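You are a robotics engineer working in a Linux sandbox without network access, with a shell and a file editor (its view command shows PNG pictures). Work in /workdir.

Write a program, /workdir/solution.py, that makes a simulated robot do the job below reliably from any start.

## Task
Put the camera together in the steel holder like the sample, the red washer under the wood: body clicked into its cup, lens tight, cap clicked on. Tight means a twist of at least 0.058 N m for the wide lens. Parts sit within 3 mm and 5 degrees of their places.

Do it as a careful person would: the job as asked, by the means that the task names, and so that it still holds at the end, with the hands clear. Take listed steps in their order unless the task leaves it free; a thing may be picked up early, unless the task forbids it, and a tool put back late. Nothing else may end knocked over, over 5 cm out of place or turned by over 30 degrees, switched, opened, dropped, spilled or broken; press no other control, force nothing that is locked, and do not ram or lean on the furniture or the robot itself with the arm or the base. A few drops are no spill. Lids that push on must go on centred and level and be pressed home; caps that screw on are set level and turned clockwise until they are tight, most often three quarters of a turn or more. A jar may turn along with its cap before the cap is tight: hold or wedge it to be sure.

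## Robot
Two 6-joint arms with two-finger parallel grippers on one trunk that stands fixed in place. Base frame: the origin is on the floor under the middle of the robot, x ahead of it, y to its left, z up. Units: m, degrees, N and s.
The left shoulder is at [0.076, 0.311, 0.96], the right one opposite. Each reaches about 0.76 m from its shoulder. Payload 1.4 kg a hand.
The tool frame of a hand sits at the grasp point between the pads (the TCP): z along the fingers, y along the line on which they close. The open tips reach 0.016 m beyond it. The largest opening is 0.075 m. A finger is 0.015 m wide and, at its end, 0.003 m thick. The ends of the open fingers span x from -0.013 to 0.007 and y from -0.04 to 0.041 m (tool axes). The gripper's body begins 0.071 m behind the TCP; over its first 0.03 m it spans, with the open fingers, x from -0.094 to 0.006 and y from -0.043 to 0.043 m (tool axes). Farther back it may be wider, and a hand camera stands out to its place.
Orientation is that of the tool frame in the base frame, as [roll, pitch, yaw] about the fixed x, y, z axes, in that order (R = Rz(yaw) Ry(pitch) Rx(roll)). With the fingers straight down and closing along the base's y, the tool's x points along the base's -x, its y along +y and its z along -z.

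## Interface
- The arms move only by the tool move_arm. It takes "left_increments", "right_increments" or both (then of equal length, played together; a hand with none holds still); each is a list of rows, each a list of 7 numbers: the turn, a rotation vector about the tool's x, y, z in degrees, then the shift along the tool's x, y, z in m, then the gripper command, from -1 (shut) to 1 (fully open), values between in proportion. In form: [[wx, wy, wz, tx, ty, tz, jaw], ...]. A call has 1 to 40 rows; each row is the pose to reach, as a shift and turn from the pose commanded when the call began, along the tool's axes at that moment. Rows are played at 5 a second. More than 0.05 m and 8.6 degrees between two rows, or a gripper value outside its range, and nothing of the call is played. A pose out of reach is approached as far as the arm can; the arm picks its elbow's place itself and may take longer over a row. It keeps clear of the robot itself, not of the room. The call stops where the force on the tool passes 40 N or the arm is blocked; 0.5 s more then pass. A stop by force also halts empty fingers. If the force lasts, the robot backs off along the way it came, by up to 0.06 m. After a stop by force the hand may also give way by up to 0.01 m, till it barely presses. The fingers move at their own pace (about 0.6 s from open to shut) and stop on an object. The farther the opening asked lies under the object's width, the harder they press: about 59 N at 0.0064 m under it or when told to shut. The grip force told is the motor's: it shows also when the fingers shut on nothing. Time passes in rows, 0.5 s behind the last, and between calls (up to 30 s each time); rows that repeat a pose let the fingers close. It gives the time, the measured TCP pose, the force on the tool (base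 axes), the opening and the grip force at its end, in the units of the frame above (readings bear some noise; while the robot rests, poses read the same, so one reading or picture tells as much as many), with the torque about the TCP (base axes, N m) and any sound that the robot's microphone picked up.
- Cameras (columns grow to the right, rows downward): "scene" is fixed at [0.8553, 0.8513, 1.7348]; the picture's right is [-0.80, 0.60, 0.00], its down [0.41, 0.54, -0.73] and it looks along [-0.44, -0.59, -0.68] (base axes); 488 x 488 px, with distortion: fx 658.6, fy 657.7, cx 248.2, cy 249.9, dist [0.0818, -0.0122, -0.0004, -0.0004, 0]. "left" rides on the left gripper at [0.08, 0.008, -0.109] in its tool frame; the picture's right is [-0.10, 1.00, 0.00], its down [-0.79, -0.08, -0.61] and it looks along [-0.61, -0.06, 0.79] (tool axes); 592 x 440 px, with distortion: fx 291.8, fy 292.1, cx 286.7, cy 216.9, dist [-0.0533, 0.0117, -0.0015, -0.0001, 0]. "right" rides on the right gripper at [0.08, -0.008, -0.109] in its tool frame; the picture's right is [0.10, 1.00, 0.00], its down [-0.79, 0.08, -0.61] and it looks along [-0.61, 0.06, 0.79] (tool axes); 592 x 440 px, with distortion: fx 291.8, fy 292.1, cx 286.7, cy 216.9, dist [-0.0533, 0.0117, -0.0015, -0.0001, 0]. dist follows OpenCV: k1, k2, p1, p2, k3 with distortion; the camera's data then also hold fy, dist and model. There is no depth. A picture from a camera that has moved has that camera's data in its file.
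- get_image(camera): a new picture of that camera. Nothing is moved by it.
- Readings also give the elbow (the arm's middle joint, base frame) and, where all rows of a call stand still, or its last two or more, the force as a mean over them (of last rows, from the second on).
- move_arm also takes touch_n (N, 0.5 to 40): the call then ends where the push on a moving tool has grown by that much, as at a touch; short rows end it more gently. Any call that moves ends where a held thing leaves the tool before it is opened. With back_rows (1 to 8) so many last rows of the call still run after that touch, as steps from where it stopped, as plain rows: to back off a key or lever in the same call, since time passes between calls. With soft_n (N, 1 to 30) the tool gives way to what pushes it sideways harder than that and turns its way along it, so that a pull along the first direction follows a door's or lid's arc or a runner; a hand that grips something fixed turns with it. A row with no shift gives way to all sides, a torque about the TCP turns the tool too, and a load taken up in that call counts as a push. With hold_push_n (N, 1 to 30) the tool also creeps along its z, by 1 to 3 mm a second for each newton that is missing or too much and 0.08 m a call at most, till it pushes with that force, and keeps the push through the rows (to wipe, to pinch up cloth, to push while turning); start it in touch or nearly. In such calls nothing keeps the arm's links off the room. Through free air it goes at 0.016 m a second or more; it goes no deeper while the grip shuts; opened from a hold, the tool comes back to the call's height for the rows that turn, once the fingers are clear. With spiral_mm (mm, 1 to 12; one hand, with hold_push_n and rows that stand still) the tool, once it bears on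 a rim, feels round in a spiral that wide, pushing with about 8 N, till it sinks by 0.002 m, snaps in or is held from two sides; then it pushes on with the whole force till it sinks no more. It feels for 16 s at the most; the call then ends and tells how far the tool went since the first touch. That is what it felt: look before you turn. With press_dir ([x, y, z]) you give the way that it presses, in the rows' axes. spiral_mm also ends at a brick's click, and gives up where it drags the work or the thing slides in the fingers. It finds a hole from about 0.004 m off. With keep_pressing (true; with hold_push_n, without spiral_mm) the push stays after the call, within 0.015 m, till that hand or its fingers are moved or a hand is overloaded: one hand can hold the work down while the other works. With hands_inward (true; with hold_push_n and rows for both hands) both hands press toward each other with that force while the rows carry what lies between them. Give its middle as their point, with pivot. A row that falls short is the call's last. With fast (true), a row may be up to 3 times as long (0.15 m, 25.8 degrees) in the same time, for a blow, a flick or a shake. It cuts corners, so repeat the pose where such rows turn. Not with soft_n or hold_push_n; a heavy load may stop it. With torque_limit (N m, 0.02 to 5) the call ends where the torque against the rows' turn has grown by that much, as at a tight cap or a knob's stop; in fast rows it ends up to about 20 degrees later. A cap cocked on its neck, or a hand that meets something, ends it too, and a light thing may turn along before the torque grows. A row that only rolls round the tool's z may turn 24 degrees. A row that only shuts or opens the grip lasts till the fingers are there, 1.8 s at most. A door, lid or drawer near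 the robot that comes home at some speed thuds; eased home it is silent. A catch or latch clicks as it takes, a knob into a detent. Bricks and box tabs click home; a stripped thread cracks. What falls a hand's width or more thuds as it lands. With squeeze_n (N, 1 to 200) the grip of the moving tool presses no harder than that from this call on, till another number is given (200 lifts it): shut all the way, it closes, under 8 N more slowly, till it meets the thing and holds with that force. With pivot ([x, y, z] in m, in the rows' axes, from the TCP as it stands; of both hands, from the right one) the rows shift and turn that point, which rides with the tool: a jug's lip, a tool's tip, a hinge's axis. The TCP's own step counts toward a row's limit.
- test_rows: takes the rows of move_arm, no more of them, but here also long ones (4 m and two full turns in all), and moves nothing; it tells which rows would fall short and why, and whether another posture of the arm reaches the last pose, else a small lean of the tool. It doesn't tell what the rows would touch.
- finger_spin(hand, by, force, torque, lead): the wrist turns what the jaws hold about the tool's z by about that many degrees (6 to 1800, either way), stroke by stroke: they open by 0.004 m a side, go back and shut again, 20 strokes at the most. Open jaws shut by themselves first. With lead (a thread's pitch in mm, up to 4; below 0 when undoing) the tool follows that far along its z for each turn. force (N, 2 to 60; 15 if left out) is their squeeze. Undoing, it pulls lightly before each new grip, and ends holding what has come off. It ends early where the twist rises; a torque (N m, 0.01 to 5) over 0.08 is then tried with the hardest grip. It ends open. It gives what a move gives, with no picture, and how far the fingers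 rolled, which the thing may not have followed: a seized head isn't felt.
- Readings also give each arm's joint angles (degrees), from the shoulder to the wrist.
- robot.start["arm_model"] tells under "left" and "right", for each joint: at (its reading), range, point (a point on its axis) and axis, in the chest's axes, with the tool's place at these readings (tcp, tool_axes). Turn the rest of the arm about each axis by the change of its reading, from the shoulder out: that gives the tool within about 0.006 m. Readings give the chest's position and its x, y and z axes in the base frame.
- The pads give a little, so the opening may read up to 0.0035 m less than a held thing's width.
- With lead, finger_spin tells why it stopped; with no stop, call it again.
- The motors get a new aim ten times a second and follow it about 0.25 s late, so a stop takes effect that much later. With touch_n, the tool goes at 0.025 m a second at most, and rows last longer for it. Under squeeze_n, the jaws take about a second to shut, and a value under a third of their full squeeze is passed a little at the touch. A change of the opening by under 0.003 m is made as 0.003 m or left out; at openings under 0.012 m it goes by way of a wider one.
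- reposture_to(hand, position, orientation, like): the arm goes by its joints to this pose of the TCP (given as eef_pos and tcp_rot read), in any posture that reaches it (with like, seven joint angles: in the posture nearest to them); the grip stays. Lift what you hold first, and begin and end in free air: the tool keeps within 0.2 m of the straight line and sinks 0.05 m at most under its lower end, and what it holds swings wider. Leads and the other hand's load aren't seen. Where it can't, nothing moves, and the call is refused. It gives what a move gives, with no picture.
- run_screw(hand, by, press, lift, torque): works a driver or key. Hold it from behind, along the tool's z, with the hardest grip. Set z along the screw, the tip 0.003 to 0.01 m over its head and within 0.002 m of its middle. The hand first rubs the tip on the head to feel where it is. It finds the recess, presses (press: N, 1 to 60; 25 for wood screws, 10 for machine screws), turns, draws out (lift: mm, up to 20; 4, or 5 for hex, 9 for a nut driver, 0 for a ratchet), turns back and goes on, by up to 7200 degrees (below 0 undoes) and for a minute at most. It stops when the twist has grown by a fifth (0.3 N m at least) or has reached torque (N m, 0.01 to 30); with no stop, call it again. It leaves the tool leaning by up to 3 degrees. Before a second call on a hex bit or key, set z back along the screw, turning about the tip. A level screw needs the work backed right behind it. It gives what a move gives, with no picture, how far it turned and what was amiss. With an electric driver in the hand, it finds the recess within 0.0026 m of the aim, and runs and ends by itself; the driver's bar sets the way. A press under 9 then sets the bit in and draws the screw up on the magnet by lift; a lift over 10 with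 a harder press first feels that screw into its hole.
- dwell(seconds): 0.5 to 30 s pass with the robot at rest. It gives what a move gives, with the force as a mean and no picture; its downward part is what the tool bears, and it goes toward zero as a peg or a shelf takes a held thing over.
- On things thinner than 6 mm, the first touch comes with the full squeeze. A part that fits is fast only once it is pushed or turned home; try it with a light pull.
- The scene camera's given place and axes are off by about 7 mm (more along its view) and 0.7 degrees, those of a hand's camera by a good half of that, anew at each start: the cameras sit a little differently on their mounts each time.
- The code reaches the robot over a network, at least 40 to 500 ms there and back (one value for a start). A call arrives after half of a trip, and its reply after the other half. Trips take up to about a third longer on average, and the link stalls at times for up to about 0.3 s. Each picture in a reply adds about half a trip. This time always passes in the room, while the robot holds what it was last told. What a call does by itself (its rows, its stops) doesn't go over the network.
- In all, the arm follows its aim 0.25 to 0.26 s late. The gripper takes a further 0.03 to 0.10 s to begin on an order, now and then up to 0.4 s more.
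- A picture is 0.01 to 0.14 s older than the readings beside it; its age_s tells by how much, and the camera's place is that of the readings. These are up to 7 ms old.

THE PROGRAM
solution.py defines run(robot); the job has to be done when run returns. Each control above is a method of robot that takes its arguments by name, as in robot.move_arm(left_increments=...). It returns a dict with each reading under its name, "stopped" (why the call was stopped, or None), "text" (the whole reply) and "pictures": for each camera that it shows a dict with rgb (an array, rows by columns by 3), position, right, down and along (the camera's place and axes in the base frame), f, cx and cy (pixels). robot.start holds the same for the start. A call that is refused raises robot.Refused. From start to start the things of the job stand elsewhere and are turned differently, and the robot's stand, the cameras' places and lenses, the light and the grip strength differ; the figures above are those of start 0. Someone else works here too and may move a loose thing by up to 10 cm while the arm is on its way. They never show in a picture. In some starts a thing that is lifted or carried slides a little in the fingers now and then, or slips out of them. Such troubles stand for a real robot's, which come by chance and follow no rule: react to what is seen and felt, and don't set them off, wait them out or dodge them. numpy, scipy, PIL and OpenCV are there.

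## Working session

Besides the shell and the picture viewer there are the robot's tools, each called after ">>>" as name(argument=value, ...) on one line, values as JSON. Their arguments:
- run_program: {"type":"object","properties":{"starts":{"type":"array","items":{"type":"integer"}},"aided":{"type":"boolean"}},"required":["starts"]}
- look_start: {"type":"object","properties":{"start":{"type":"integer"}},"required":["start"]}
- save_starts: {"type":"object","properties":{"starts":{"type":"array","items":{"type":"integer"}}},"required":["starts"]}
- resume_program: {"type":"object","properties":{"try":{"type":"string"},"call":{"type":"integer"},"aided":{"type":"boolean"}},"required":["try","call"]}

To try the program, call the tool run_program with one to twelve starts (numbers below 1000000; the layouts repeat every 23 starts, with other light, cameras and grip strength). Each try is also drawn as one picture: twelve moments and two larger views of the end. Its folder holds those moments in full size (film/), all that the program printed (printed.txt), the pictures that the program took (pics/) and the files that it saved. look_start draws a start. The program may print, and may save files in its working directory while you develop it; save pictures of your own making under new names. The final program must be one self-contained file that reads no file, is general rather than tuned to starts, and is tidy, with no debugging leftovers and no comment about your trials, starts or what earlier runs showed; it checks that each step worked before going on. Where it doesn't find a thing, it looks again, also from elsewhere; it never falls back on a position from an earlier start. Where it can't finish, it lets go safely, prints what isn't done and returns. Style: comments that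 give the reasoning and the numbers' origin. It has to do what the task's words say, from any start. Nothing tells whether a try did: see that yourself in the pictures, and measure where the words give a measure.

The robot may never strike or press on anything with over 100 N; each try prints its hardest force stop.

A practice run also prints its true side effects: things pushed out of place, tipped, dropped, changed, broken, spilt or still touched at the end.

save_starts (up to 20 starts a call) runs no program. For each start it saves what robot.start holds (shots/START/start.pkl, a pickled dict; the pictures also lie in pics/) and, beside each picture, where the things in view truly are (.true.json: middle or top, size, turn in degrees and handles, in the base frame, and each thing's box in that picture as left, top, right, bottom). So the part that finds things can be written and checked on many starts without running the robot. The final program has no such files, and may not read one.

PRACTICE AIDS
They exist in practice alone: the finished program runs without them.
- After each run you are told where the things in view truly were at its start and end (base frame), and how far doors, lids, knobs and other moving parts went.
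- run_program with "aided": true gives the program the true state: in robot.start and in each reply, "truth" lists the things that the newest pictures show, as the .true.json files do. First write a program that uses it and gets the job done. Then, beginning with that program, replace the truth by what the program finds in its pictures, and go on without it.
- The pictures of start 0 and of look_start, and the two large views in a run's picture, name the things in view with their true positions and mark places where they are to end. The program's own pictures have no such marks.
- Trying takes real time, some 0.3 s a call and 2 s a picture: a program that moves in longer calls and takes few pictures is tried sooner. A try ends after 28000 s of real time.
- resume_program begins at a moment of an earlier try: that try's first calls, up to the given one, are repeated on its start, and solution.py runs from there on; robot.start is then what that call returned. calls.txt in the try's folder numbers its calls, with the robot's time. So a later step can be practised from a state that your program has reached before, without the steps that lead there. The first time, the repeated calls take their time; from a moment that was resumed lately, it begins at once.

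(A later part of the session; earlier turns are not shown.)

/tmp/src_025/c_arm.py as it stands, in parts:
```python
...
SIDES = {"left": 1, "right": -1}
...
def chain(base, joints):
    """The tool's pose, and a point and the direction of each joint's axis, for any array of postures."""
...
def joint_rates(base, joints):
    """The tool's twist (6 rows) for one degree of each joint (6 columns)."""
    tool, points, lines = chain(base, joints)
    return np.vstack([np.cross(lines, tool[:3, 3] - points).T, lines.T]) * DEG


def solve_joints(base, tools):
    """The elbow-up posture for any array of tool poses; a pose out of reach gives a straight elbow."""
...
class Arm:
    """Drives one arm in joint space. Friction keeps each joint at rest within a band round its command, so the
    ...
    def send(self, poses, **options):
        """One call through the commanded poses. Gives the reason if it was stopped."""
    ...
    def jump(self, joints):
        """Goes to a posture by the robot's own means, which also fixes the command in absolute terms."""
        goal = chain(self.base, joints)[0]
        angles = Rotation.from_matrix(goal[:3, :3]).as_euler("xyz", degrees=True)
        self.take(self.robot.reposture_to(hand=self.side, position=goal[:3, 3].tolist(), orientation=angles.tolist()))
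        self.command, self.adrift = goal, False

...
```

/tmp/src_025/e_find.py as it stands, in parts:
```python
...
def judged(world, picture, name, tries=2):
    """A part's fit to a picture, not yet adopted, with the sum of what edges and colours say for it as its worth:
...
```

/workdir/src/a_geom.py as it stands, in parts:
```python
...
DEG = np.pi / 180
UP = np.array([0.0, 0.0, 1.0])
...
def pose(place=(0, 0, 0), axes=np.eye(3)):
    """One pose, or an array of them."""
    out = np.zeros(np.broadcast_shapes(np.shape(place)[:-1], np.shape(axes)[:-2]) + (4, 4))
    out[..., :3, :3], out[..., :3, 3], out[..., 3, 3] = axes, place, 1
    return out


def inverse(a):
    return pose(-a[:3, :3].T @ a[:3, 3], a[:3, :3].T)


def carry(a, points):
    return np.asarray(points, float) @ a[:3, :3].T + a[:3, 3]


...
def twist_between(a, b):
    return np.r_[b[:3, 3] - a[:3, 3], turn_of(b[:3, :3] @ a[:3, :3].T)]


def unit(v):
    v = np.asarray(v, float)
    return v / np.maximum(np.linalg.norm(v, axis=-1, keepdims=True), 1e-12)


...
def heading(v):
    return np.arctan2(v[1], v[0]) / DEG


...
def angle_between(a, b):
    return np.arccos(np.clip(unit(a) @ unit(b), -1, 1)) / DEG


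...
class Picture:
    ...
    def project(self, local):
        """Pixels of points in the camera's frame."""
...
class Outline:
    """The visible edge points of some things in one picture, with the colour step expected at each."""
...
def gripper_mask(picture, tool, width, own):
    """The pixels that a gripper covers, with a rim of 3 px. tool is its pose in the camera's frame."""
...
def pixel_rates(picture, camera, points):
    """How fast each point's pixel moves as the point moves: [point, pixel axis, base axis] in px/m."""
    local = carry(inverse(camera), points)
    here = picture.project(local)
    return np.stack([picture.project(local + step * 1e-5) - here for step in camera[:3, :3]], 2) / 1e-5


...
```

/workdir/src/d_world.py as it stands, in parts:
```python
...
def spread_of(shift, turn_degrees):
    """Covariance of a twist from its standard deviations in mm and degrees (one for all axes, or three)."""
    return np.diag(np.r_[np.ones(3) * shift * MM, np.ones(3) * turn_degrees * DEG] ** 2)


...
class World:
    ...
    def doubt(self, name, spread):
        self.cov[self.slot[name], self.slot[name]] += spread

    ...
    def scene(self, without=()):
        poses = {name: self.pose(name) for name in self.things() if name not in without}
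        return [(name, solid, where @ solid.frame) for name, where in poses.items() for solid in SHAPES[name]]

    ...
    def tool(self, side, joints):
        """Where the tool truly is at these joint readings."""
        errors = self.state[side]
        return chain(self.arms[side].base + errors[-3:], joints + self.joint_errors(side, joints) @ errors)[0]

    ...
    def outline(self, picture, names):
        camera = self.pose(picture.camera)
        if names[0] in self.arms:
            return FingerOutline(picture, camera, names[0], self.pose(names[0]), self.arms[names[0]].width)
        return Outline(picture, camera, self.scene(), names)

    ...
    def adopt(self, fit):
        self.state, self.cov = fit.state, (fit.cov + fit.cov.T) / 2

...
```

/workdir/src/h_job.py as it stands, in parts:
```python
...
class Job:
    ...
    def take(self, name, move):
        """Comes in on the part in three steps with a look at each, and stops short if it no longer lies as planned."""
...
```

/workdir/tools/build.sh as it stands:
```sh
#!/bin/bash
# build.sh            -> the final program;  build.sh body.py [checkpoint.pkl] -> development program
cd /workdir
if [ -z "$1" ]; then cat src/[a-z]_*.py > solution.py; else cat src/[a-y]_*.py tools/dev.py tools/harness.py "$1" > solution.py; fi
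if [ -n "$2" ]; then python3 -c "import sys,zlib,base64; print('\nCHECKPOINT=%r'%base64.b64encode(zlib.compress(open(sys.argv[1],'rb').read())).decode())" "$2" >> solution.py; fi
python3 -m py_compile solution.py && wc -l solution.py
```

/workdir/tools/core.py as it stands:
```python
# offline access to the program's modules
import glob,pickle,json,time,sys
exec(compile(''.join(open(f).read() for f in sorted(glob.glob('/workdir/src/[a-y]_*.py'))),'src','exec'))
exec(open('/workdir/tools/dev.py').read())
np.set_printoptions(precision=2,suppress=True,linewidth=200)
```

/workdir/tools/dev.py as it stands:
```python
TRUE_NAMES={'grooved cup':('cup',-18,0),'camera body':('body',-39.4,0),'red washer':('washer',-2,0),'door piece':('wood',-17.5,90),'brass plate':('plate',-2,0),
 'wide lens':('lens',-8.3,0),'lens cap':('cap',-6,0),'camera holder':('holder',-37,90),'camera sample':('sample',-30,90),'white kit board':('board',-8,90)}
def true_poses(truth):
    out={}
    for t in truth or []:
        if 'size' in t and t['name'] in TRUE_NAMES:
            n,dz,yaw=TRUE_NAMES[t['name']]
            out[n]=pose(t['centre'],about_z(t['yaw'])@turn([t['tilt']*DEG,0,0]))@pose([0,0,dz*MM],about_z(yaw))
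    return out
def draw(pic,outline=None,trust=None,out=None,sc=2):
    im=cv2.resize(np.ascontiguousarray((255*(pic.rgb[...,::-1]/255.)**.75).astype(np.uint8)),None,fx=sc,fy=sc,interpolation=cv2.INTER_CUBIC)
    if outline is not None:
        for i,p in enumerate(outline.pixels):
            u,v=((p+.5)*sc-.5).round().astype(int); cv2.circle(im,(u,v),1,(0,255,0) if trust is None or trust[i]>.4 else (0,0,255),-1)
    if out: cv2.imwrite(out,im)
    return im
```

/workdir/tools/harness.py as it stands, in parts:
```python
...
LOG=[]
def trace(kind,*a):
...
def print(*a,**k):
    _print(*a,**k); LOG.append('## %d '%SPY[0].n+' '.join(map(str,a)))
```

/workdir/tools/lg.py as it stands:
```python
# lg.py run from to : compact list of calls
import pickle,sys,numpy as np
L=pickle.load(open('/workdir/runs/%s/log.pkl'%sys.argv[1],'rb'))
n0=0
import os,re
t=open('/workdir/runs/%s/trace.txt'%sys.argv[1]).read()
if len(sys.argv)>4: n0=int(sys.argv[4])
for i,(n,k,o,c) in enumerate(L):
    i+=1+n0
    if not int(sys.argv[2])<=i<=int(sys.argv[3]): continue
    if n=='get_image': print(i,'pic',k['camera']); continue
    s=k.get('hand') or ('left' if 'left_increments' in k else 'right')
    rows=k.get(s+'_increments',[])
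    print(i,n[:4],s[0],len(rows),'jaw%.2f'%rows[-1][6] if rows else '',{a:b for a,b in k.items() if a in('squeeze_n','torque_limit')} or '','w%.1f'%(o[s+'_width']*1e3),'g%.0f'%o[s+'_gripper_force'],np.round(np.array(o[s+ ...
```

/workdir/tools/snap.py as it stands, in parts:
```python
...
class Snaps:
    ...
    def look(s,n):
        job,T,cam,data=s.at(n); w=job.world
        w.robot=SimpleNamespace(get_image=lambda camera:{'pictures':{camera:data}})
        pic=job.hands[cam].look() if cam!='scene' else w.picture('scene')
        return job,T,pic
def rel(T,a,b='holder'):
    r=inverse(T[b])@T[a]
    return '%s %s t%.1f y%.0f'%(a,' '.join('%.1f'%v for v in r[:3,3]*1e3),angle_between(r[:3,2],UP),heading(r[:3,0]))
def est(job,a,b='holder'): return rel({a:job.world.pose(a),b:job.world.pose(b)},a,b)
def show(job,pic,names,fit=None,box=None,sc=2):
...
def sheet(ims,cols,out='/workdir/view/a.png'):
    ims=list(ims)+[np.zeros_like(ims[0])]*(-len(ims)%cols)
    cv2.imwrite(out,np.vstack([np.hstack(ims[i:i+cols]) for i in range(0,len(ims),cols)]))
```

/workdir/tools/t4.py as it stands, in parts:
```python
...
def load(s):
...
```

```bash
cd /workdir; export OMP_NUM_THREADS=1; grep "^1[56][0-9] .*washer" runs/026_start13/trace.txt | cut -c1-140; grep "^2[56][0-9] .*washer\|^27[01] " runs/026_start8/trace.txt | cut -c1-140; awk '$1>=51 && $1<=91' runs/026_start8/trace.txt | cut -c1-140; python3 tools/lg.py 026_start8 51 72 | cut -c1-110
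```

```text
157 plan washer right final c1.3 w38 take(h75 l49) put(h75 l50)
161 take washer [w1.65 s0.75 i0.86] T: -115.0 205.0 7.0 t0 y-90 E: -114.4 205.4 7.2 t0 y-0
163 take washer [w1.60 s0.72 i0.82] T: -115.0 205.0 7.0 t0 y-90 E: -114.2 206.1 6.8 t0 y-0
165 take washer [w1.51 s0.69 i0.84] T: -115.0 205.0 7.0 t0 y-90 E: -114.7 207.1 6.7 t0 y-0
168 held washer [w1.53 s0.57 i0.83] [w1.53 s0.57 i0.83] T: -116.0 204.0 29.0 t0 y-90 E: -115.2 206.6 29.4 t1 y75
253 plan washer right final c1.6 w38 take(h7 l50) put(h90 l50)
258 take washer [w1.60 s0.70 i0.86] T: -115.0 205.0 7.0 t0 y-90 E: -116.3 204.8 6.9 t0 y0
260 take washer [w1.58 s0.68 i0.82] T: -115.0 205.0 7.0 t0 y-90 E: -115.0 205.8 6.7 t0 y0
262 take washer [w1.43 s0.59 i0.84] T: -115.0 205.0 7.0 t0 y-90 E: -115.0 206.4 6.6 t0 y0
265 held washer [w1.46 s0.54 i0.84] [w1.46 s0.54 i0.84] T: -114.8 204.0 31.0 t5 y-90 E: -114.5 205.5 29.9 t1 y7
270 held washer [w1.49 s0.55 i0.84] [w1.02 s0.62 i0.83] T: 3.0 -5.8 113.0 t5 y-8 E: 3.1 -5.2 113.8 t4 y89
271 side washer [w0.00 s0.00 i0.00] T: 3.0 -5.8 113.0 t5 y-8 E: 3.1 -8.8 114.3 t5 y89
51 side cup [w1.34 s0.57 i0.52] T: 0.0 0.3 48.0 t1 y-5 E: -0.7 -0.3 48.9 t1 y-0
51 gate cup 53 48.9 T: 0.0 0.3 48.0 t1 y-5 E: -0.7 -0.3 48.9 t1 y-0
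59 held cup [w1.60 s0.68 i0.46] [w1.60 s0.68 i0.46] T: 1.0 0.3 26.0 t1 y-5 E: -0.2 0.2 27.0 t1 y-1
60 side cup [w1.29 s0.34 i0.50] T: 0.0 0.3 26.0 t1 y-5 E: -0.2 0.2 26.8 t1 y-1
67 held cup [w1.61 s0.68 i0.45] [w1.60 s0.68 i0.45] T: 1.0 0.0 25.0 t0 y-4 E: -0.1 -0.0 26.5 t0 y0
68 side cup [w1.42 s0.48 i0.51] T: 1.0 0.0 25.0 t0 y-4 E: 0.1 0.0 26.2 t0 y0
71 held cup [w1.61 s0.68 i0.44] [w1.60 s0.67 i0.44] T: 1.0 0.3 25.0 t1 y-4 E: 0.3 0.4 25.8 t0 y0
72 side cup [w1.43 s0.50 i0.50] T: 1.0 0.3 25.0 t1 y-4 E: 0.3 0.5 25.8 t0 y0
79 held cup [w1.60 s0.67 i0.45] [w1.60 s0.68 i0.45] T: 0.0 0.0 25.0 t0 y-4 E: 0.2 -0.1 26.2 t1 y1
80 side cup [w1.38 s0.45 i0.51] T: 0.0 0.0 25.0 t0 y-4 E: 0.2 -0.0 26.1 t1 y1
87 held cup [w1.61 s0.68 i0.43] [w1.60 s0.67 i0.44] T: 0.0 0.3 25.0 t1 y-3 E: 0.3 0.1 25.6 t1 y2
88 side cup [w1.42 s0.49 i0.51] T: 0.0 0.3 25.0 t1 y-3 E: 0.3 0.1 25.5 t1 y2
90 held cup [w1.62 s0.72 i0.32] [w1.61 s0.67 i0.35] T: 0.0 0.0 20.0 t0 y-3 E: -0.5 -0.2 20.7 t1 y2
91 side cup [w0.00 s0.00 i0.00] T: 0.0 0.0 20.0 t0 y-3 E: -0.4 -0.2 20.9 t1 y2
91 gate cup 24.3 20.9 T: 0.0 0.0 20.0 t0 y-3 E: -0.4 -0.2 20.9 t1 y2
51 pic left
52 move r 19 jaw-1.00  w30.0 g20 [502.3 -92.4 819.3] [30.2, 34.2, 0.0, 106.1, 1.3, 111.6, 25.5] 
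53 move r 10 jaw-1.00  w30.0 g21 [502.3 -91.  819.5] [30.3, 34.2, 0.0, 106.1, 1.2, 111.6, 26.2] 
54 move r 8 jaw-1.00  w30.0 g20 [502.3 -91.  820.1] [30.4, 34.1, 0.0, 106.1, 1.2, 111.6, 25.9] 
55 move r 8 jaw-1.00  w30.0 g21 [502.3 -90.8 820.2] [30.4, 34.1, 0.0, 106.1, 1.2, 111.6, 25.9] 
56 move r 8 jaw-1.00  w30.0 g21 [502.5 -91.3 820.1] [30.3, 34.1, 0.0, 106.1, 1.1, 111.6, 25.7] 
57 move r 8 jaw-1.00  w30.0 g21 [502.7 -91.5 820.2] [30.3, 34.1, 0.0, 106.1, 1.1, 111.6, 26.1] 
58 move r 8 jaw-1.00  w30.0 g21 [502.6 -91.3 820. ] [30.3, 34.1, 0.0, 106.1, 1.1, 111.6, 26.2] 
59 pic right
60 pic left
61 move r 8 jaw-1.00  w30.0 g21 [502.6 -91.4 819.9] [30.3, 34.1, 0.0, 106.2, 1.0, 111.6, 25.9] 
62 move r 8 jaw-1.00  w29.9 g24 [502.3 -90.9 819.7] [30.4, 34.1, 0.0, 106.3, 0.9, 111.6, 25.9] 
63 move r 9 jaw-1.00  w29.9 g24 [502.2 -90.6 819.8] [30.4, 34.1, 0.0, 106.3, 0.8, 111.6, 25.6] 
64 move r 8 jaw-1.00  w29.9 g25 [502.2 -90.7 819.8] [30.4, 34.1, 0.0, 106.2, 0.8, 111.5, 25.3] 
65 move r 8 jaw-1.00  w29.9 g25 [502.4 -90.9 819.3] [30.3, 34.1, 0.0, 106.4, 0.6, 111.3, 25.0] 
66 move r 8 jaw-1.00  w29.9 g25 [502.7 -91.3 819.7] [30.3, 34.1, 0.0, 106.4, 0.5, 111.3, 24.8] 
67 pic right
68 pic left
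69 move r 8 jaw-1.00  w29.9 g24 [502.5 -91.3 818.6] [30.3, 34.1, 0.0, 106.7, 0.0, 111.3, 24.7] 
70 move r 9 jaw-1.00  w29.9 g26 [502.9 -91.4 819.1] [30.2, 34.0, 0.0, 106.7, 0.0, 111.3, 25.0] 
71 pic right
72 pic left
```

```bash
cd /workdir; export OMP_NUM_THREADS=1; cat > /tmp/a.py <<'E'
exec(open('/workdir/tools/snap.py').read())
S=Snaps('026_start13'); ims=[]; print([c for c in S.calls if 436<c<560 or 158<c<170])
for n,name in ((164,'washer'),(168,'washer'),(445,'lens'),(452,'lens'),(526,'cap'),(528,'cap')):
    n=min(S.calls,key=lambda c:abs(c-n))
    job,T,pic=S.look(n); 
    if name=='cap': job.world.doubt(name, spread_of([1.5, 1.5, 0.3], [1, 1, 2]))
    f=judged(job.world,pic,name); c=f.outline.pixels.mean(0); ims.append(show(job,pic,[name],f,np.r_[c-[90,70],c+[90,70]])); job.world.adopt(f); print(n,f.score,f.worth,rel(T,name),est(job,name))
sheet(ims,3)
E
python3 /tmp/a.py
```

```text
[161, 163, 165, 168, 438, 446, 452, 464, 466, 473, 481, 488, 494, 505, 507, 515, 523, 528, 533, 535, 537, 539, 541, 545, 549, 550, 557, 558]
163 0.7131418849373442 1.5943760158386864 washer -115.0 205.0 7.0 t0.0 y-90 washer -114.4 206.5 6.7 t0.3 y-0
168 0.5944636111592132 1.0240290629829678 washer -116.0 204.0 29.0 t0.0 y-90 washer -115.2 206.8 30.9 t7.1 y75
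446 0.767672684194547 1.6180037638139977 lens 0.0 -1.0 96.7 t0.0 y114 lens -0.6 -0.7 96.2 t0.3 y2
452 0.7472137895687613 1.58677016056676 lens 0.0 -1.0 95.7 t0.0 y57 lens -0.3 -1.1 96.6 t0.4 y1
528 0.0 -0.000244548525161725 cap -138.0 -100.0 0.0 t0.0 y-94 cap -74.7 -28.0 0.3 t1.0 y0
528 0.0 -0.000244548525161725 cap -138.0 -100.0 0.0 t0.0 y-94 cap -74.7 -28.0 0.3 t1.0 y0
```

View /workdir/view/a.png

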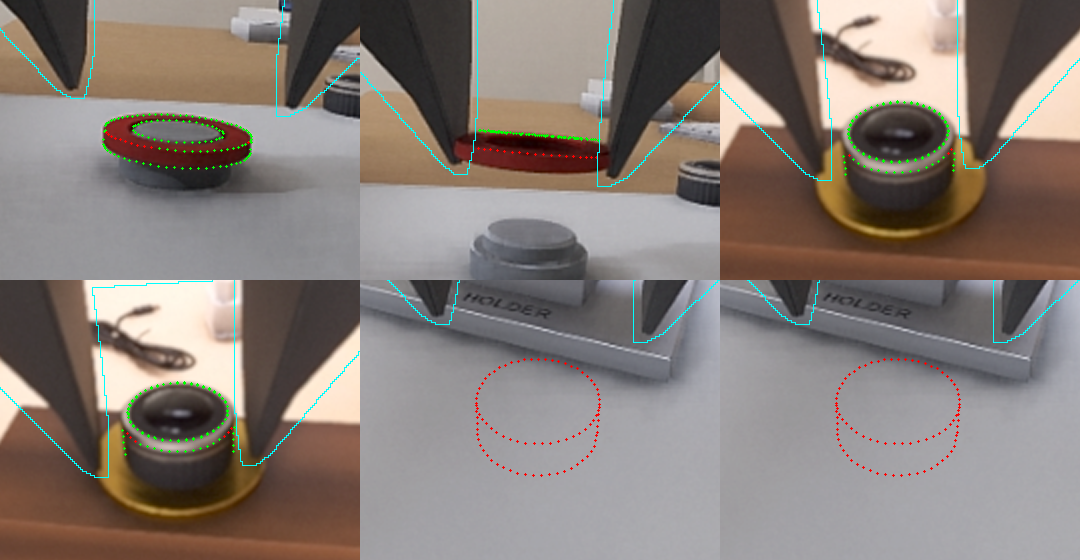

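```bash
cd /workdir; export OMP_NUM_THREADS=1; cat > /tmp/a.py <<'E'
exec(open('/workdir/tools/snap.py').read())
import re
ims=[]
for run,items in (('026_start8',((271,'washer'),(91,'cup'))),('026_start13',((200,'washer'),(318,'plate'),(355,'lens'),(590,'cap')))):
  S=Snaps(run); t=open(S.d+'/trace.txt').read()
  for n,name in items:
    n=min((int(x) for x in re.findall(r'^(\d+) side '+name,t,re.M)),key=lambda c:abs(c-n))
    job,T,pic=S.look(n); w=job.world
    f=judged(w,pic,name); c=pic.project(carry(inverse(w.pose(pic.camera)),[w.pose(name)[:3,3]]))[0]
    ims.append(show(job,pic,[name],f,np.r_[c-[90,50],c+[90,90]])); cam=w.pose(pic.camera); ray=w.pose(name)[:3,3]-cam[:3,3]
    print(n,name,round(f.score,2),c,np.linalg.norm(ray).round(3),angle_between(ray,-UP).round(),rel(T,name),est(job,name))
sheet(ims,3)
E
python3 /tmp/a.py
```

```text
271 washer 0 [283.25 165.98] 0.272 72.0 washer 3.0 -5.8 113.0 t5.0 y-8 washer 3.1 -8.8 114.3 t4.7 y89
91 cup 0 [282.67  69.25] 0.316 56.0 cup 0.0 0.0 20.0 t0.0 y-3 cup -0.4 -0.2 20.9 t1.1 y2
198 washer 0.46 [286.99 143.23] 0.281 73.0 washer 2.0 0.0 91.0 t1.0 y-75 washer 1.3 -0.1 91.7 t1.3 y90
318 plate 0.52 [283.22 148.99] 0.275 70.0 plate 1.0 -0.0 107.0 t1.0 y150 plate 0.8 -0.7 107.6 t0.4 y-67
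355 lens 0.49 [286.6  144.78] 0.275 69.0 lens -0.1 -0.0 105.7 t1.0 y101 lens -0.1 -0.3 106.2 t0.7 y-38
590 cap 0.49 [293.35 159.9 ] 0.275 77.0 cap 2.0 3.1 114.0 t1.0 y11 cap 0.8 1.8 115.8 t2.1 y65
```

View /workdir/view/a.png

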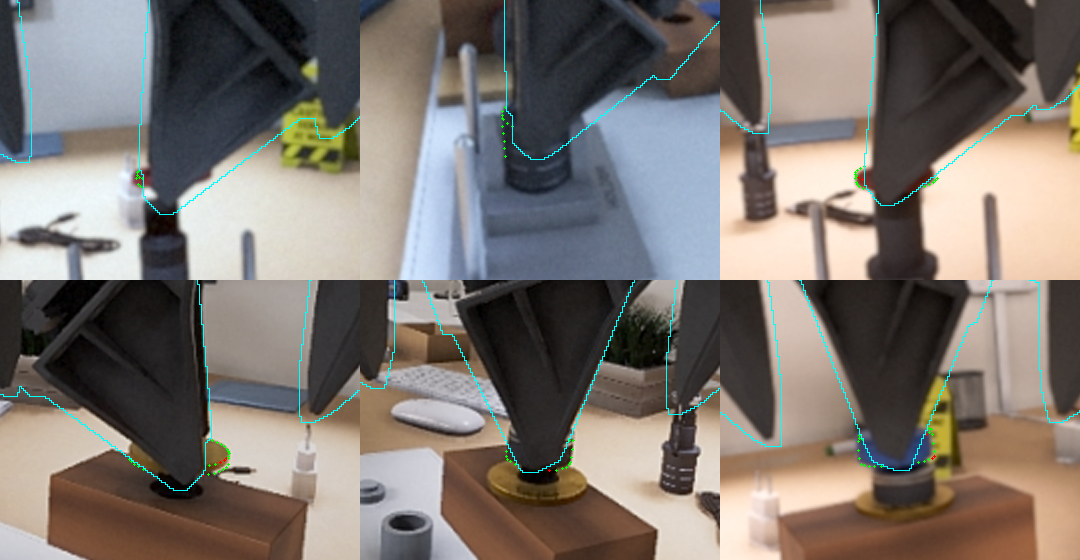

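```bash
cd /workdir; export OMP_NUM_THREADS=1; cat > /tmp/a.py <<'E'
exec(open('/workdir/tools/snap.py').read())
import re
for run,items in (('026_start8',((88,'cup'),)),('026_start13',((200,'washer'),(318,'plate'),(355,'lens'),(590,'cap'))),('026_start3',((312,'lens'),(444,'cap')))):
  S=Snaps(run); t=open(S.d+'/trace.txt').read()
  for n,name in items:
    n=min((int(x) for x in re.findall(r'^(\d+) side '+name,t,re.M)),key=lambda c:abs(c-n))
    job,T,pic=S.look(n); w=job.world; side=job.hand.side; tool=w.pose(side); p=w.pose(name)[:3,3]
    d=p-w.pose(side+' camera')[:3,3]; h=heading(d); d=unit(d)
    print(name,'lean',angle_between(tool[:3,2],-UP).round(),' rows slope 45..95, cols round 30..135')
    for slope in (45,65,80,92):
        row=[]
        for rnd in (30,45,60,75,90,105,120,135):
            a=(h+rnd*SIDES[side])*DEG; z=np.array([np.cos(a)*np.sin(slope*DEG),np.sin(a)*np.sin(slope*DEG),-np.cos(slope*DEG)])
            x=unit(np.cross(z,UP)); cam=pose(p-.24*z,np.c_[x,np.cross(z,x),z])
            pic.hidden=gripper_mask(pic,inverse(cam)@tool,w.arms[side].width,False)
            o=Outline(pic,cam,w.scene(),[name])
            if len(o.points)==0: row.append(0); continue
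            k=o.signed; r=np.einsum('ni,nij,j->n',o.normals,pixel_rates(pic,cam,o.points),d)[k]*1e-3
            left=(o.pixels[:,0]<pic.centre[0])[k]; L,R=(r[left]**2).sum(),(r[~left]**2).sum()
            row.append(4*L*R/(L+R+1e-9))
        print('  ',slope,' '.join('%4.0f'%v for v in row))
E
python3 /tmp/a.py
```

```text
cup lean 45.0  rows slope 45..95, cols round 30..135
   45    3    0    2    2   22   21   17   20
   65    2    3    4   11   12   23    8    8
   80    3    1    1    7   12   16    2    3
   92    3    2    3    4    0   13    1    1
washer lean 51.0  rows slope 45..95, cols round 30..135
   45    0    0    0    0    0    0    0    6
   65    1    0    0    4    0    0    0    1
   80    0    0    0    0    6    0    0    1
   92    2    1    0    3    4    4    0    0
plate lean 51.0  rows slope 45..95, cols round 30..135
   45    0    0    0    0    0    0    1   24
   65    3    0    0   17    8    0    0    9
   80    0    0    0    7    8    5    0    2
   92    2    1    2    4    4    4    3    0
lens lean 25.0  rows slope 45..95, cols round 30..135
   45    0    0    0    0    0    0    4    6
   65    4    2    3    8   12    2    5    8
   80   10    5    4    8   14    8    5    6
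   92    7    4    3   11   16   14    7    5
cap lean 24.0  rows slope 45..95, cols round 30..135
   45    0    0    0    0    1    0    0    3
   65    2    2    1    9   18    7    3    8
   80    6    4    4    9   17   14    8    7
   92    9    6    3   11   16   15   10    3
lens lean 48.0  rows slope 45..95, cols round 30..135
   45    0    0    0    0    0    0    2   15
   65    0    0    5    8    0    0    1    7
   80    0    0    4    9    6    1    0    1
   92    1    1    0    5    9    5    1    1
cap lean 54.0  rows slope 45..95, cols round 30..135
   45    0    0    0    0    0    0    1   10
   65    1    1    0   15    8    2    0    3
   80    0    0    4   11   10    5    1    1
   92    1    0    3    8   11   10    4    2
```

```bash
cd /workdir; export OMP_NUM_THREADS=1; python3 tools/lg.py 026_start13 551 575 | cut -c1-110;  awk '$1>=547 && $1<=596' runs/026_start13/trace.txt | grep side | cut -c1-140
```

```text
551 move r 10 jaw-1.00  w34.7 g11 [500.9  22.  904.3] [34.2, 48.3, 0.0, 55.4, 48.3, 78.3, -21.2] 
552 move r 11 jaw-1.00  w34.7 g11 [499.2  22.3 903.2] [34.3, 48.6, 0.0, 55.1, 48.8, 78.4, -20.0] 
553 move r 9 jaw-1.00  w34.7 g11 [500.8  23.8 903.7] [34.3, 49.2, 0.0, 53.9, 49.3, 78.3, -19.8] 
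554 move r 8 jaw-1.00  w34.7 g10 [499.8  22.  901.4] [34.2, 49.1, 0.0, 54.5, 49.1, 78.2, -20.0] 
555 move r 9 jaw-1.00  w34.7 g11 [499.6  22.3 903.8] [34.2, 49.0, 0.0, 54.2, 49.5, 78.3, -19.5] 
556 move r 12 jaw-1.00  w34.7 g11 [499.3  22.8 904.3] [34.2, 49.0, 0.0, 54.1, 49.7, 77.9, -20.8] 
557 pic right
558 pic left
559 move r 13 jaw-1.00  w34.7 g10 [501.4  22.4 906.1] [34.2, 49.3, 0.0, 53.1, 50.4, 77.8, -22.9] 
560 move r 9 jaw-1.00  w34.7 g11 [499.9  21.  903.6] [34.2, 49.4, 0.0, 53.3, 50.7, 77.8, -23.4] 
561 move r 12 jaw-1.00  w34.7 g10 [500.3  21.9 904. ] [34.3, 49.5, 0.0, 53.0, 50.6, 78.2, -22.1] 
562 move r 8 jaw-1.00  w34.7 g11 [502.3  22.4 903.9] [34.2, 50.0, 0.0, 52.2, 50.9, 78.1, -22.4] 
563 move r 8 jaw-1.00  w34.7 g10 [501.4  23.2 904. ] [34.3, 50.0, 0.0, 52.1, 50.9, 78.2, -22.1] 
564 move r 9 jaw-1.00  w34.7 g11 [500.9  21.3 901.4] [34.2, 50.0, 0.0, 52.6, 50.9, 78.1, -22.6] 
565 pic right
566 pic left
567 move r 10 jaw-1.00  w34.7 g10 [501.7  21.9 903. ] [34.2, 50.2, 0.0, 52.1, 51.0, 78.1, -21.9] 
568 move r 12 jaw-1.00  w34.7 g11 [499.8  22.  898.9] [34.2, 50.2, 0.0, 52.8, 50.8, 77.4, -23.4] 
569 move r 10 jaw-1.00  w34.7 g11 [500.9  22.3 900.4] [34.2, 50.2, 0.0, 52.5, 50.9, 77.4, -24.0] 
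570 move r 9 jaw-1.00  w34.7 g10 [501.4  22.4 901.2] [34.2, 50.1, 0.0, 52.5, 50.8, 77.4, -24.3] 
571 move r 9 jaw-1.00  w34.7 g10 [500.8  21.6 900.9] [34.1, 49.9, 0.0, 52.9, 50.7, 77.3, -24.3] 
572 move r 9 jaw-1.00  w34.7 g11 [501.2  21.7 901.1] [34.1, 50.0, 0.0, 52.8, 50.7, 77.3, -23.9] 
573 pic right
574 pic left
575 move r 9 jaw-1.00  w34.7 g10 [500.8  21.4 901.1] [34.1, 49.9, 0.0, 52.9, 50.7, 77.3, -24.3] 
550 side cap [w1.13 s0.46 i0.30] T: 1.0 -3.0 117.0 t0 y3 E: 0.5 -2.6 118.2 t1 y60
558 side cap [w1.15 s0.53 i0.33] T: -2.0 2.2 116.0 t2 y3 E: -2.1 1.6 116.8 t2 y60
566 side cap [w1.08 s0.43 i0.30] T: -0.0 0.1 113.0 t1 y5 E: -0.5 -0.6 114.1 t2 y62
574 side cap [w1.13 s0.47 i0.29] T: -0.0 1.1 113.0 t1 y6 E: -0.7 0.5 113.9 t2 y63
582 side cap [w1.06 s0.50 i0.28] T: 1.0 1.2 114.0 t2 y6 E: 0.2 0.6 115.8 t3 y63
590 side cap [w1.05 s0.49 i0.26] T: 2.0 3.1 114.0 t1 y11 E: 1.0 2.3 115.6 t2 y65
593 side cap [w1.14 s0.49 i0.28] T: -0.0 2.1 112.0 t1 y11 E: -0.6 1.4 113.4 t3 y65
596 side cap [w1.11 s0.53 i0.26] T: -2.0 1.2 111.0 t2 y11 E: -2.5 0.3 111.9 t3 y65
```

```bash
cd /workdir; export OMP_NUM_THREADS=1; cat > tools/band.py <<'E'
exec(open('/workdir/tools/core.py').read())
def samples(run):
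    L=pickle.load(open('/workdir/runs/%s/log.pkl'%run,'rb')); arms={}; out=[]
    for i,(n,k,o,c) in enumerate(L):
        if n!='move_arm':
            if not arms: arms={s:Arm(SimpleNamespace(start=o),s) for s in SIDES}
            for a in arms.values(): a.take(o)
            continue
        s='left' if 'left_increments' in k else 'right'; a=arms[s]; q0=a.joints.copy(); a.take(o)
        rows=np.array(k[s+'_increments'])
        if o['stopped'] or len(rows)<7 or 'reach' in o['text'] or 'torque_limit' in k: continue
        cmd=solve_joints(a.base,c[s]@pose(rows[:,3:6],Rotation.from_rotvec(rows[:,:3]*DEG).as_matrix()))
        out.append(SimpleNamespace(i=i+1,s=s,q0=q0,q1=a.joints.copy(),cmd=cmd,t=o['time_s'],c0=solve_joints(a.base,c[s])))
    return out
E
cat > /tmp/a.py <<'E'
exec(open('/workdir/tools/band.py').read())
D=samples('026_start13')
for d in D:
    if 551<=d.i<=572: print(d.i,'want',d.cmd[-2]-d.cmd[0],'got',d.q1-d.q0,'edge',d.cmd[-2]-d.q1)
E
python3 /tmp/a.py
```

```text
Traceback (most recent call last):
  File "/tmp/a.py", line 2, in <module>
    D=samples('026_start13')
  File "<string>", line 7, in samples
  File "src", line 568, in take
KeyError: 'left_eef_pos'
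```

```bash
cd /workdir; export OMP_NUM_THREADS=1; python3 - <<'E'
s=open('tools/band.py').read()
s=s.replace("""        if n!='move_arm':
            if not arms: arms={s:Arm(SimpleNamespace(start=o),s) for s in SIDES}
            for a in arms.values(): a.take(o)
            continue
""","""        if n=='get_image': continue
        if not arms: arms={s:Arm(SimpleNamespace(start=o),s) for s in SIDES}
        if n!='move_arm':
            for a in arms.values(): a.take(o)
            continue
""")
open('tools/band.py','w').write(s)
E
python3 /tmp/a.py
```

```text
551 want [ 0.    0.65 -0.62  0.    0.97 -0.  ] got [-0.2   0.71 -0.7   0.18  1.19  0.11] edge [ 0.35  0.69 -0.29  0.04  0.25 -0.07]
552 want [-0.    0.12 -0.25 -0.    0.   -1.36] got [ 0.06  0.26 -0.34  0.49 -0.08 -1.22] edge [ 0.09  0.6  -0.26 -0.27  0.   -0.39]
553 want [-0.    0.17 -0.5   0.    0.   -0.09] got [ 0.    0.62 -1.2   0.49  0.06 -0.17] edge [ 0.15  0.25  0.38 -0.27 -0.14 -0.21]
554 want [ 0.   -0.18  0.15  0.   -0.    0.3 ] got [-0.12 -0.12  0.64 -0.14  0.11  0.19] edge [ 0.27 -1.02 -0.32  0.35 -0.19  0.43]
555 want [-0.   -0.   -0.41 -0.    0.   -0.43] got [ 0.02 -0.09 -0.36  0.35 -0.06 -0.52] edge [ 0.13 -0.12 -0.27 -0.13 -0.01 -0.17]
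556 want [ 0.    0.16 -0.34 -0.    0.42  1.48] got [ 0.04 -0.   -0.11  0.18  0.39  1.29] edge [ 0.11  0.71 -0.46  0.03  0.43  0.55]
559 want [-0.    0.25 -0.28  0.    0.    2.16] got [-0.03  0.32 -0.99  0.68  0.08  2.13] edge [ 0.18  0.53  0.4  -0.47 -0.15  0.44]
560 want [ 0.    0.27  0.   -0.   -0.    0.39] got [-0.    0.1   0.21  0.32  0.01  0.5 ] edge [ 0.15  0.75 -0.26 -0.1  -0.08  0.32]
561 want [ 0.    0.5  -0.81 -0.   -0.39 -1.57] got [ 0.08  0.12 -0.27 -0.08 -0.39 -1.31] edge [ 0.07  1.01 -0.7   0.29 -0.56 -0.48]
562 want [ 0.    0.31 -0.41 -0.   -0.    0.18] got [-0.08  0.5  -0.84  0.25  0.08  0.3 ] edge [ 0.23  0.56  0.12 -0.04 -0.15  0.25]
563 want [ 0.    0.    0.09  0.   -0.   -0.35] got [ 0.13  0.   -0.04  0.07 -0.09 -0.3 ] edge [ 0.02 -0.13  0.18  0.14  0.02 -0.37]
564 want [-0.   -0.    0.1   0.    0.    0.44] got [-0.13  0.01  0.46 -0.03  0.1   0.49] edge [ 0.28 -0.13 -0.28  0.25 -0.18  0.27]
567 want [ 0.    0.11 -0.54  0.   -0.   -0.88] got [-0.04  0.11 -0.49  0.14 -0.02 -0.71] edge [ 0.19  0.68 -0.25  0.07 -0.06 -0.51]
568 want [ 0.    0.   -0.    0.    0.59  1.64] got [ 0.01  0.07  0.71 -0.23  0.71  1.5 ] edge [ 0.14 -0.19 -0.83  0.45  0.3   0.43]
569 want [-0.   -0.23 -0.41  0.    0.    0.7 ] got [ 0.01  0.01 -0.3   0.08 -0.01  0.62] edge [ 0.14 -1.17 -0.32  0.13 -0.09  0.42]
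570 want [-0.   -0.21 -0.2   0.    0.    0.13] got [-0.   -0.08  0.01 -0.08  0.01  0.31] edge [ 0.15 -1.13 -0.46  0.3  -0.1   0.18]
571 want [-0.   -0.24  0.   -0.    0.    0.  ] got [-0.07 -0.19  0.39 -0.1   0.11 -0.  ] edge [ 0.22 -1.09 -0.58  0.31 -0.21 -0.04]
572 want [ 0.    0.   -0.41  0.   -0.   -0.37] got [-0.04  0.06 -0.13 -0.02 -0.02 -0.38] edge [ 0.19 -0.26 -0.59  0.23 -0.08 -0.38]
```

```bash
cd /workdir; export OMP_NUM_THREADS=1; cat > /tmp/a.py <<'E'
exec(open('/workdir/tools/band.py').read())
for run in ('026_start13','026_start3','026_start8','026_start2'):
    D=[d for d in samples(run) if np.abs(d.cmd[-2]-d.cmd[0]).max()<3 and len(d.cmd)<16 and np.abs(d.cmd-d.cmd[0]).max()<3]
    groups=[]; 
    for d in D:
        if groups and groups[-1][-1].s==d.s and d.i-groups[-1][-1].i<8 and np.abs(d.q0-groups[-1][-1].q1).max()<8: groups[-1].append(d)
        else: groups.append([d])
    for g in groups:
        if len(g)<7: continue
        e=np.array([(d.q1-d.q0)-(d.cmd[-2]-d.cmd[0]) for d in g])
        print(run[9:],g[0].i,g[0].s[0],len(g),'q',g[0].q0.round(),'rms',np.sqrt((e**2).mean(0)),'t%.0f'%g[0].t)
E
python3 /tmp/a.py
```

```text
13 33 r 44 q [ 38.  50.  60.  44. -14. -38.] rms [0.06 0.14 0.23 0.31 0.11 0.09] t103
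13 120 l 14 q [-43.  35. 123. -51.  30.  10.] rms [0.06 0.09 0.04 0.24 0.08 0.17] t285
13 176 r 21 q [26. 41. 77. 27. 45. 50.] rms [0.06 0.14 0.19 0.26 0.06 0.12] t395
13 242 l 20 q [-23.  43.  72.  39. -44. -56.] rms [0.07 0.18 0.24 0.38 0.15 0.12] t524
13 305 l 12 q [-26.  33.  94.  10. -30. -29.] rms [0.12 0.14 0.08 0.23 0.19 0.11] t660
13 341 l 11 q [-33.  47.  60.  47.  -1.  -4.] rms [0.07 0.13 0.28 0.2  0.07 0.06] t747
13 424 l 12 q [-35.  61.  35.  69.  16.  48.] rms [0.07 0.2  0.67 0.52 0.13 0.16] t1014
13 467 l 10 q [-35.  61.  35.  69.  16.  48.] rms [0.09 0.29 0.74 0.44 0.1  0.1 ] t1157
13 551 r 34 q [34. 48. 56. 48. 11. 21.] rms [0.07 0.21 0.4  0.28 0.08 0.12] t1396
3 34 l 25 q [-35.  48.  68.  27.  20.  26.] rms [0.05 0.14 0.13 0.22 0.09 0.14] t121
3 120 l 10 q [-39.  41.  94.  -8.  32.  20.] rms [0.07 0.08 0.03 0.17 0.08 0.1 ] t352
3 169 l 14 q [-21.  52.  60.  37. -43. -52.] rms [0.04 0.08 0.23 0.27 0.08 0.09] t476
3 217 l 12 q [-21.  62.  38.  59. -43. -62.] rms [0.04 0.28 0.58 0.53 0.1  0.12] t602
3 291 r 15 q [30. 42. 80. 10.  6.  3.] rms [0.06 0.07 0.11 0.14 0.07 0.11] t805
3 350 l 13 q [-36.  59.  42.  54.  26.  43.] rms [0.06 0.31 0.48 0.3  0.1  0.16] t992
3 432 l 10 q [-25.  37.  90.   1. -24. -19.] rms [0.08 0.07 0.12 0.18 0.07 0.13] t1296
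8 31 r 41 q [ 31.  30. 104.   7. -22. -25.] rms [0.07 0.05 0.09 0.19 0.08 0.15] t95
8 158 l 53 q [-54.  44.  91. -22.  51.  20.] rms [0.07 0.29 0.07 0.23 0.25 0.18] t349
2 30 l 15 q [-36.  47.  71.  25.  23.  30.] rms [0.06 0.11 0.21 0.15 0.03 0.13] t91
2 66 r 12 q [ 26.  62.  55.  58.  25. -69.] rms [0.1  0.37 0.3  0.44 0.23 0.17] t169
```

```bash
cd /workdir; export OMP_NUM_THREADS=1; cat > /tmp/a.py <<'E'
exec(open('/workdir/tools/band.py').read())
D=samples('026_start13')
base=np.array([.06,-.3,.96])
def rad(q):
    t,p,l=chain(base,q); return np.linalg.norm(p[...,3,:]-p[...,1,:],axis=-1)*1e3
for d in D:
    if 551<=d.i<=590:
        r=rad(np.vstack([d.c0,d.cmd]))
        print(d.i,'r',(r-r[0])[[1,-2,-1]],'J3 c0,first,peak,last-q0',(np.r_[d.c0[2],d.cmd[[0,-2,-1],2]]-d.q0[2]),'got',(d.q1-d.q0)[1:4],'J4',(np.r_[d.cmd[[0,-2,-1],3]]-d.q0[3]))
E
python3 /tmp/a.py
```

```text
551 r [0.19 1.19 0.8 ] J3 c0,first,peak,last-q0 [-0.26 -0.37 -0.99 -0.75] got [ 0.71 -0.7   0.18] J4 [0.21 0.21 0.21]
552 r [0.48 0.87 0.5 ] J3 c0,first,peak,last-q0 [-0.05 -0.35 -0.59 -0.36] got [ 0.26 -0.34  0.49] J4 [0.21 0.21 0.21]
553 r [0.47 1.24 0.89] J3 c0,first,peak,last-q0 [-0.03 -0.32 -0.82 -0.59] got [ 0.62 -1.2   0.49] J4 [0.21 0.21 0.21]
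554 r [0.67 0.44 0.71] J3 c0,first,peak,last-q0 [0.6  0.18 0.32 0.15] got [-0.12  0.64 -0.14] J4 [0.21 0.21 0.21]
555 r [-0.42  0.22  0.02] J3 c0,first,peak,last-q0 [-0.49 -0.22 -0.63 -0.51] got [-0.09 -0.36  0.35] J4 [0.21 0.21 0.21]
556 r [0.13 0.65 0.45] J3 c0,first,peak,last-q0 [-0.15 -0.24 -0.57 -0.44] got [-0.   -0.11  0.18] J4 [0.21 0.21 0.21]
559 r [-0.04  0.39  0.16] J3 c0,first,peak,last-q0 [-0.33 -0.3  -0.59 -0.44] got [ 0.32 -0.99  0.68] J4 [0.21 0.21 0.21]
560 r [0.92 0.92 0.92] J3 c0,first,peak,last-q0 [ 0.55 -0.05 -0.05 -0.05] got [0.1  0.21 0.32] J4 [0.21 0.21 0.21]
561 r [-0.16  1.07  0.91] J3 c0,first,peak,last-q0 [-0.26 -0.15 -0.97 -0.87] got [ 0.12 -0.27 -0.08] J4 [0.21 0.21 0.21]
562 r [-0.44  0.18 -0.05] J3 c0,first,peak,last-q0 [-0.6  -0.3  -0.72 -0.56] got [ 0.5  -0.84  0.25] J4 [0.21 0.21 0.21]
563 r [0.34 0.21 0.37] J3 c0,first,peak,last-q0 [0.27 0.04 0.14 0.03] got [ 0.   -0.04  0.07] J4 [0.21 0.21 0.21]
564 r [-0.02 -0.17  0.02] J3 c0,first,peak,last-q0 [0.07 0.08 0.18 0.06] got [ 0.01  0.46 -0.03] J4 [0.21 0.21 0.21]
567 r [-0.31  0.49  0.36] J3 c0,first,peak,last-q0 [-0.41 -0.2  -0.74 -0.65] got [ 0.11 -0.49  0.14] J4 [0.21 0.21 0.21]
568 r [-0.05 -0.05 -0.05] J3 c0,first,peak,last-q0 [-0.16 -0.12 -0.12 -0.12] got [ 0.07  0.71 -0.23] J4 [0.21 0.21 0.21]
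569 r [-0.91 -0.3  -0.43] J3 c0,first,peak,last-q0 [-0.83 -0.21 -0.63 -0.54] got [ 0.01 -0.3   0.08] J4 [0.21 0.21 0.21]
570 r [0.02 0.31 0.16] J3 c0,first,peak,last-q0 [-0.23 -0.25 -0.44 -0.34] got [-0.08  0.01 -0.08] J4 [0.21 0.21 0.21]
571 r [-0.25 -0.25 -0.25] J3 c0,first,peak,last-q0 [-0.36 -0.19 -0.19 -0.19] got [-0.19  0.39 -0.1 ] J4 [0.21 0.21 0.21]
572 r [-0.4   0.21  0.02] J3 c0,first,peak,last-q0 [-0.58 -0.31 -0.72 -0.6 ] got [ 0.06 -0.13 -0.02] J4 [0.21 0.21 0.21]
575 r [-0.11  0.36  0.14] J3 c0,first,peak,last-q0 [-0.47 -0.39 -0.71 -0.56] got [-0.09  0.14  0.04] J4 [0.21 0.21 0.21]
576 r [-0.25  0.43  0.14] J3 c0,first,peak,last-q0 [-0.7  -0.53 -0.99 -0.79] got [-0.   -0.95  0.25] J4 [0.21 0.21 0.21]
577 r [0.36 0.07 0.28] J3 c0,first,peak,last-q0 [ 0.16 -0.09  0.11 -0.04] got [ 0.07 -0.    0.2 ] J4 [0.21 0.21 0.21]
578 r [0.24 0.24 0.24] J3 c0,first,peak,last-q0 [-0.03 -0.2  -0.2  -0.2 ] got [ 0.05 -0.1   0.42] J4 [0.21 0.21 0.21]
579 r [0.39 1.13 0.89] J3 c0,first,peak,last-q0 [-0.09 -0.36 -0.87 -0.71] got [ 0.64 -1.48  0.52] J4 [0.21 0.21 0.21]
580 r [1.07 0.57 0.74] J3 c0,first,peak,last-q0 [0.77 0.02 0.37 0.25] got [ 0.52 -0.31  0.56] J4 [0.21 0.21 0.21]
583 r [1.03 1.33 1.1 ] J3 c0,first,peak,last-q0 [ 0.57 -0.16 -0.38 -0.21] got [ 0.01 -0.18  0.13] J4 [0.21 0.21 0.21]
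584 r [-0.28 -3.2  -2.94] J3 c0,first,peak,last-q0 [-0.03  0.17  2.19  2.02] got [-0.78  2.58 -2.03] J4 [-0.08 -1.91 -1.61]
585 r [-0.5  -0.12 -0.3 ] J3 c0,first,peak,last-q0 [-0.56 -0.22 -0.48 -0.36] got [-0.13  0.32 -0.27] J4 [0.25 0.25 0.25]
586 r [-0.45 -0.2  -0.45] J3 c0,first,peak,last-q0 [-0.68 -0.37 -0.55 -0.37] got [-0.12 -0.33 -0.02] J4 [0.25 0.25 0.25]
587 r [-0.05 -0.36 -0.13] J3 c0,first,peak,last-q0 [-0.05 -0.02  0.19  0.04] got [-0.09  0.23  0.14] J4 [0.25 0.25 0.25]
588 r [0.2  0.43 0.2 ] J3 c0,first,peak,last-q0 [-0.2  -0.33 -0.48 -0.33] got [-0.08 -0.16  0.02] J4 [0.25 0.25 0.25]
```

```bash
cd /workdir; export OMP_NUM_THREADS=1; cat > /tmp/a.py <<'E'
exec(open('/workdir/tools/band.py').read())
G=[]
for run,a,b in (('026_start13',551,590),('026_start13',242,282),('026_start13',33,90),('026_start3',217,242),('026_start3',169,192)):
    G.append([d for d in samples(run) if a<=d.i<=b])
def sim(g,lam,tol,rtol,wr,its):
    E=[]; q=None; last=None
    for d in g:
        base=np.array([.06,.3*SIDES[d.s],.96])
        if q is None or np.abs(last-d.c0).max()>.01: q=d.c0.copy()
        act=d.q0.copy()
        for c in d.cmd:
            goal=chain(base,c)[0]
            for it in range(its):
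                e=twist_between(chain(base,q)[0],goal)
                if np.linalg.norm(e[:3])<tol and np.linalg.norm(e[3:])<rtol: break
                W=np.r_[1,1,1,wr,wr,wr]; J=W[:,None]*joint_rates(base,q)/DEG
                q=q+J.T@np.linalg.solve(J@J.T+lam**2*np.eye(6),W*e)/DEG
            act=np.clip(act,q-Arm.BAND[1],q-Arm.BAND[0])
        last=d.cmd[-1]; E.append(d.q1-act)
    return np.array(E)[1:]
for p in [(.001,1e-6,1e-5,1,5),(.05,1e-3,.01,1,50),(.05,5e-4,.01,1,50),(.1,1e-3,.01,1,50),(.05,1e-3,.01,.3,50),(.05,2e-3,.01,.3,50),(.1,0,0,1,1),(.05,0,0,1,1),(.05,0,0,.3,2)]:
    print(p,[ (sim(g,*p).std(0)[1:4]).round(2).tolist() for g in G])
E
time python3 /tmp/a.py
```

```text
(0.001, 1e-06, 1e-05, 1, 5) [[0.18, 0.46, 0.28], [0.18, 0.19, 0.35], [0.19, 0.31, 0.31], [0.33, 0.38, 0.32], [0.12, 0.2, 0.17]]
(0.05, 0.001, 0.01, 1, 50) [[0.23, 0.52, 0.32], [0.18, 0.21, 0.34], [0.15, 0.36, 0.31], [0.32, 0.49, 0.32], [0.14, 0.22, 0.19]]
(0.05, 0.0005, 0.01, 1, 50) [[0.2, 0.5, 0.31], [0.18, 0.21, 0.33], [0.17, 0.35, 0.31], [0.3, 0.45, 0.32], [0.12, 0.22, 0.18]]
(0.1, 0.001, 0.01, 1, 50) [[0.22, 0.56, 0.35], [0.18, 0.23, 0.33], [0.16, 0.37, 0.31], [0.32, 0.51, 0.33], [0.14, 0.24, 0.2]]
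(0.05, 0.001, 0.01, 0.3, 50) [[0.24, 0.56, 0.36], [0.18, 0.23, 0.34], [0.14, 0.37, 0.31], [0.38, 0.58, 0.36], [0.13, 0.23, 0.2]]
(0.05, 0.002, 0.01, 0.3, 50) [[0.24, 0.56, 0.35], [0.2, 0.32, 0.29], [0.17, 0.39, 0.31], [0.5, 0.79, 0.47], [0.12, 0.26, 0.23]]
(0.1, 0, 0, 1, 1) [[0.19, 0.46, 0.3], [0.17, 0.19, 0.35], [0.18, 0.31, 0.31], [0.41, 0.57, 0.36], [0.12, 0.21, 0.17]]
(0.05, 0, 0, 1, 1) [[0.18, 0.46, 0.28], [0.18, 0.19, 0.35], [0.19, 0.31, 0.31], [0.33, 0.4, 0.32], [0.12, 0.2, 0.17]]
(0.05, 0, 0, 0.3, 2) [[0.18, 0.46, 0.28], [0.18, 0.19, 0.35], [0.19, 0.31, 0.31], [0.33, 0.39, 0.32], [0.12, 0.2, 0.17]]
real	0m4.814s
user	0m4.719s
sys	0m0.064s
```

```bash
cd /workdir; cat > /tmp/body.py <<'E'
SNAP=False
def body(job,r):
    job.hands['left'].arm.jump(job.hands['left'].rest)
    a=job.hands['right'].arm; q=np.array([10,40,40,55,11,21.]); a.jump(q)
    def test(tag,j,amp,rows,hold=0,n=10):
        out=[]
        for i in range(n):
            g=q.copy(); g[j]+=amp*(-1)**i
            c=solve_joints(a.base,a.command)
            a.send(chain(a.base,np.vstack([np.linspace(c,g,rows+1)[1:]]+[g[None]]*hold))[0]); out.append(a.joints-g)
        out=np.array(out); LOG.append(tag); 
        for k in (0,1,2,3): LOG.append('  J%d '%(k+1)+' '.join('%5.2f'%v for v in out[:,k]))
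    test('zero',5,0,8,n=6); test('J6 2',5,2,8); test('J6 .1',5,.1,8); test('J2 .5',1,.5,8); test('J6 2 one row',5,2,1); test('J6 2 hold',5,2,4,12);test('J6 2 long',5,2,30); test('zero',5,0,8,n=6)
E
tools/build.sh /tmp/body.py
```

```text
2019 solution.py
```

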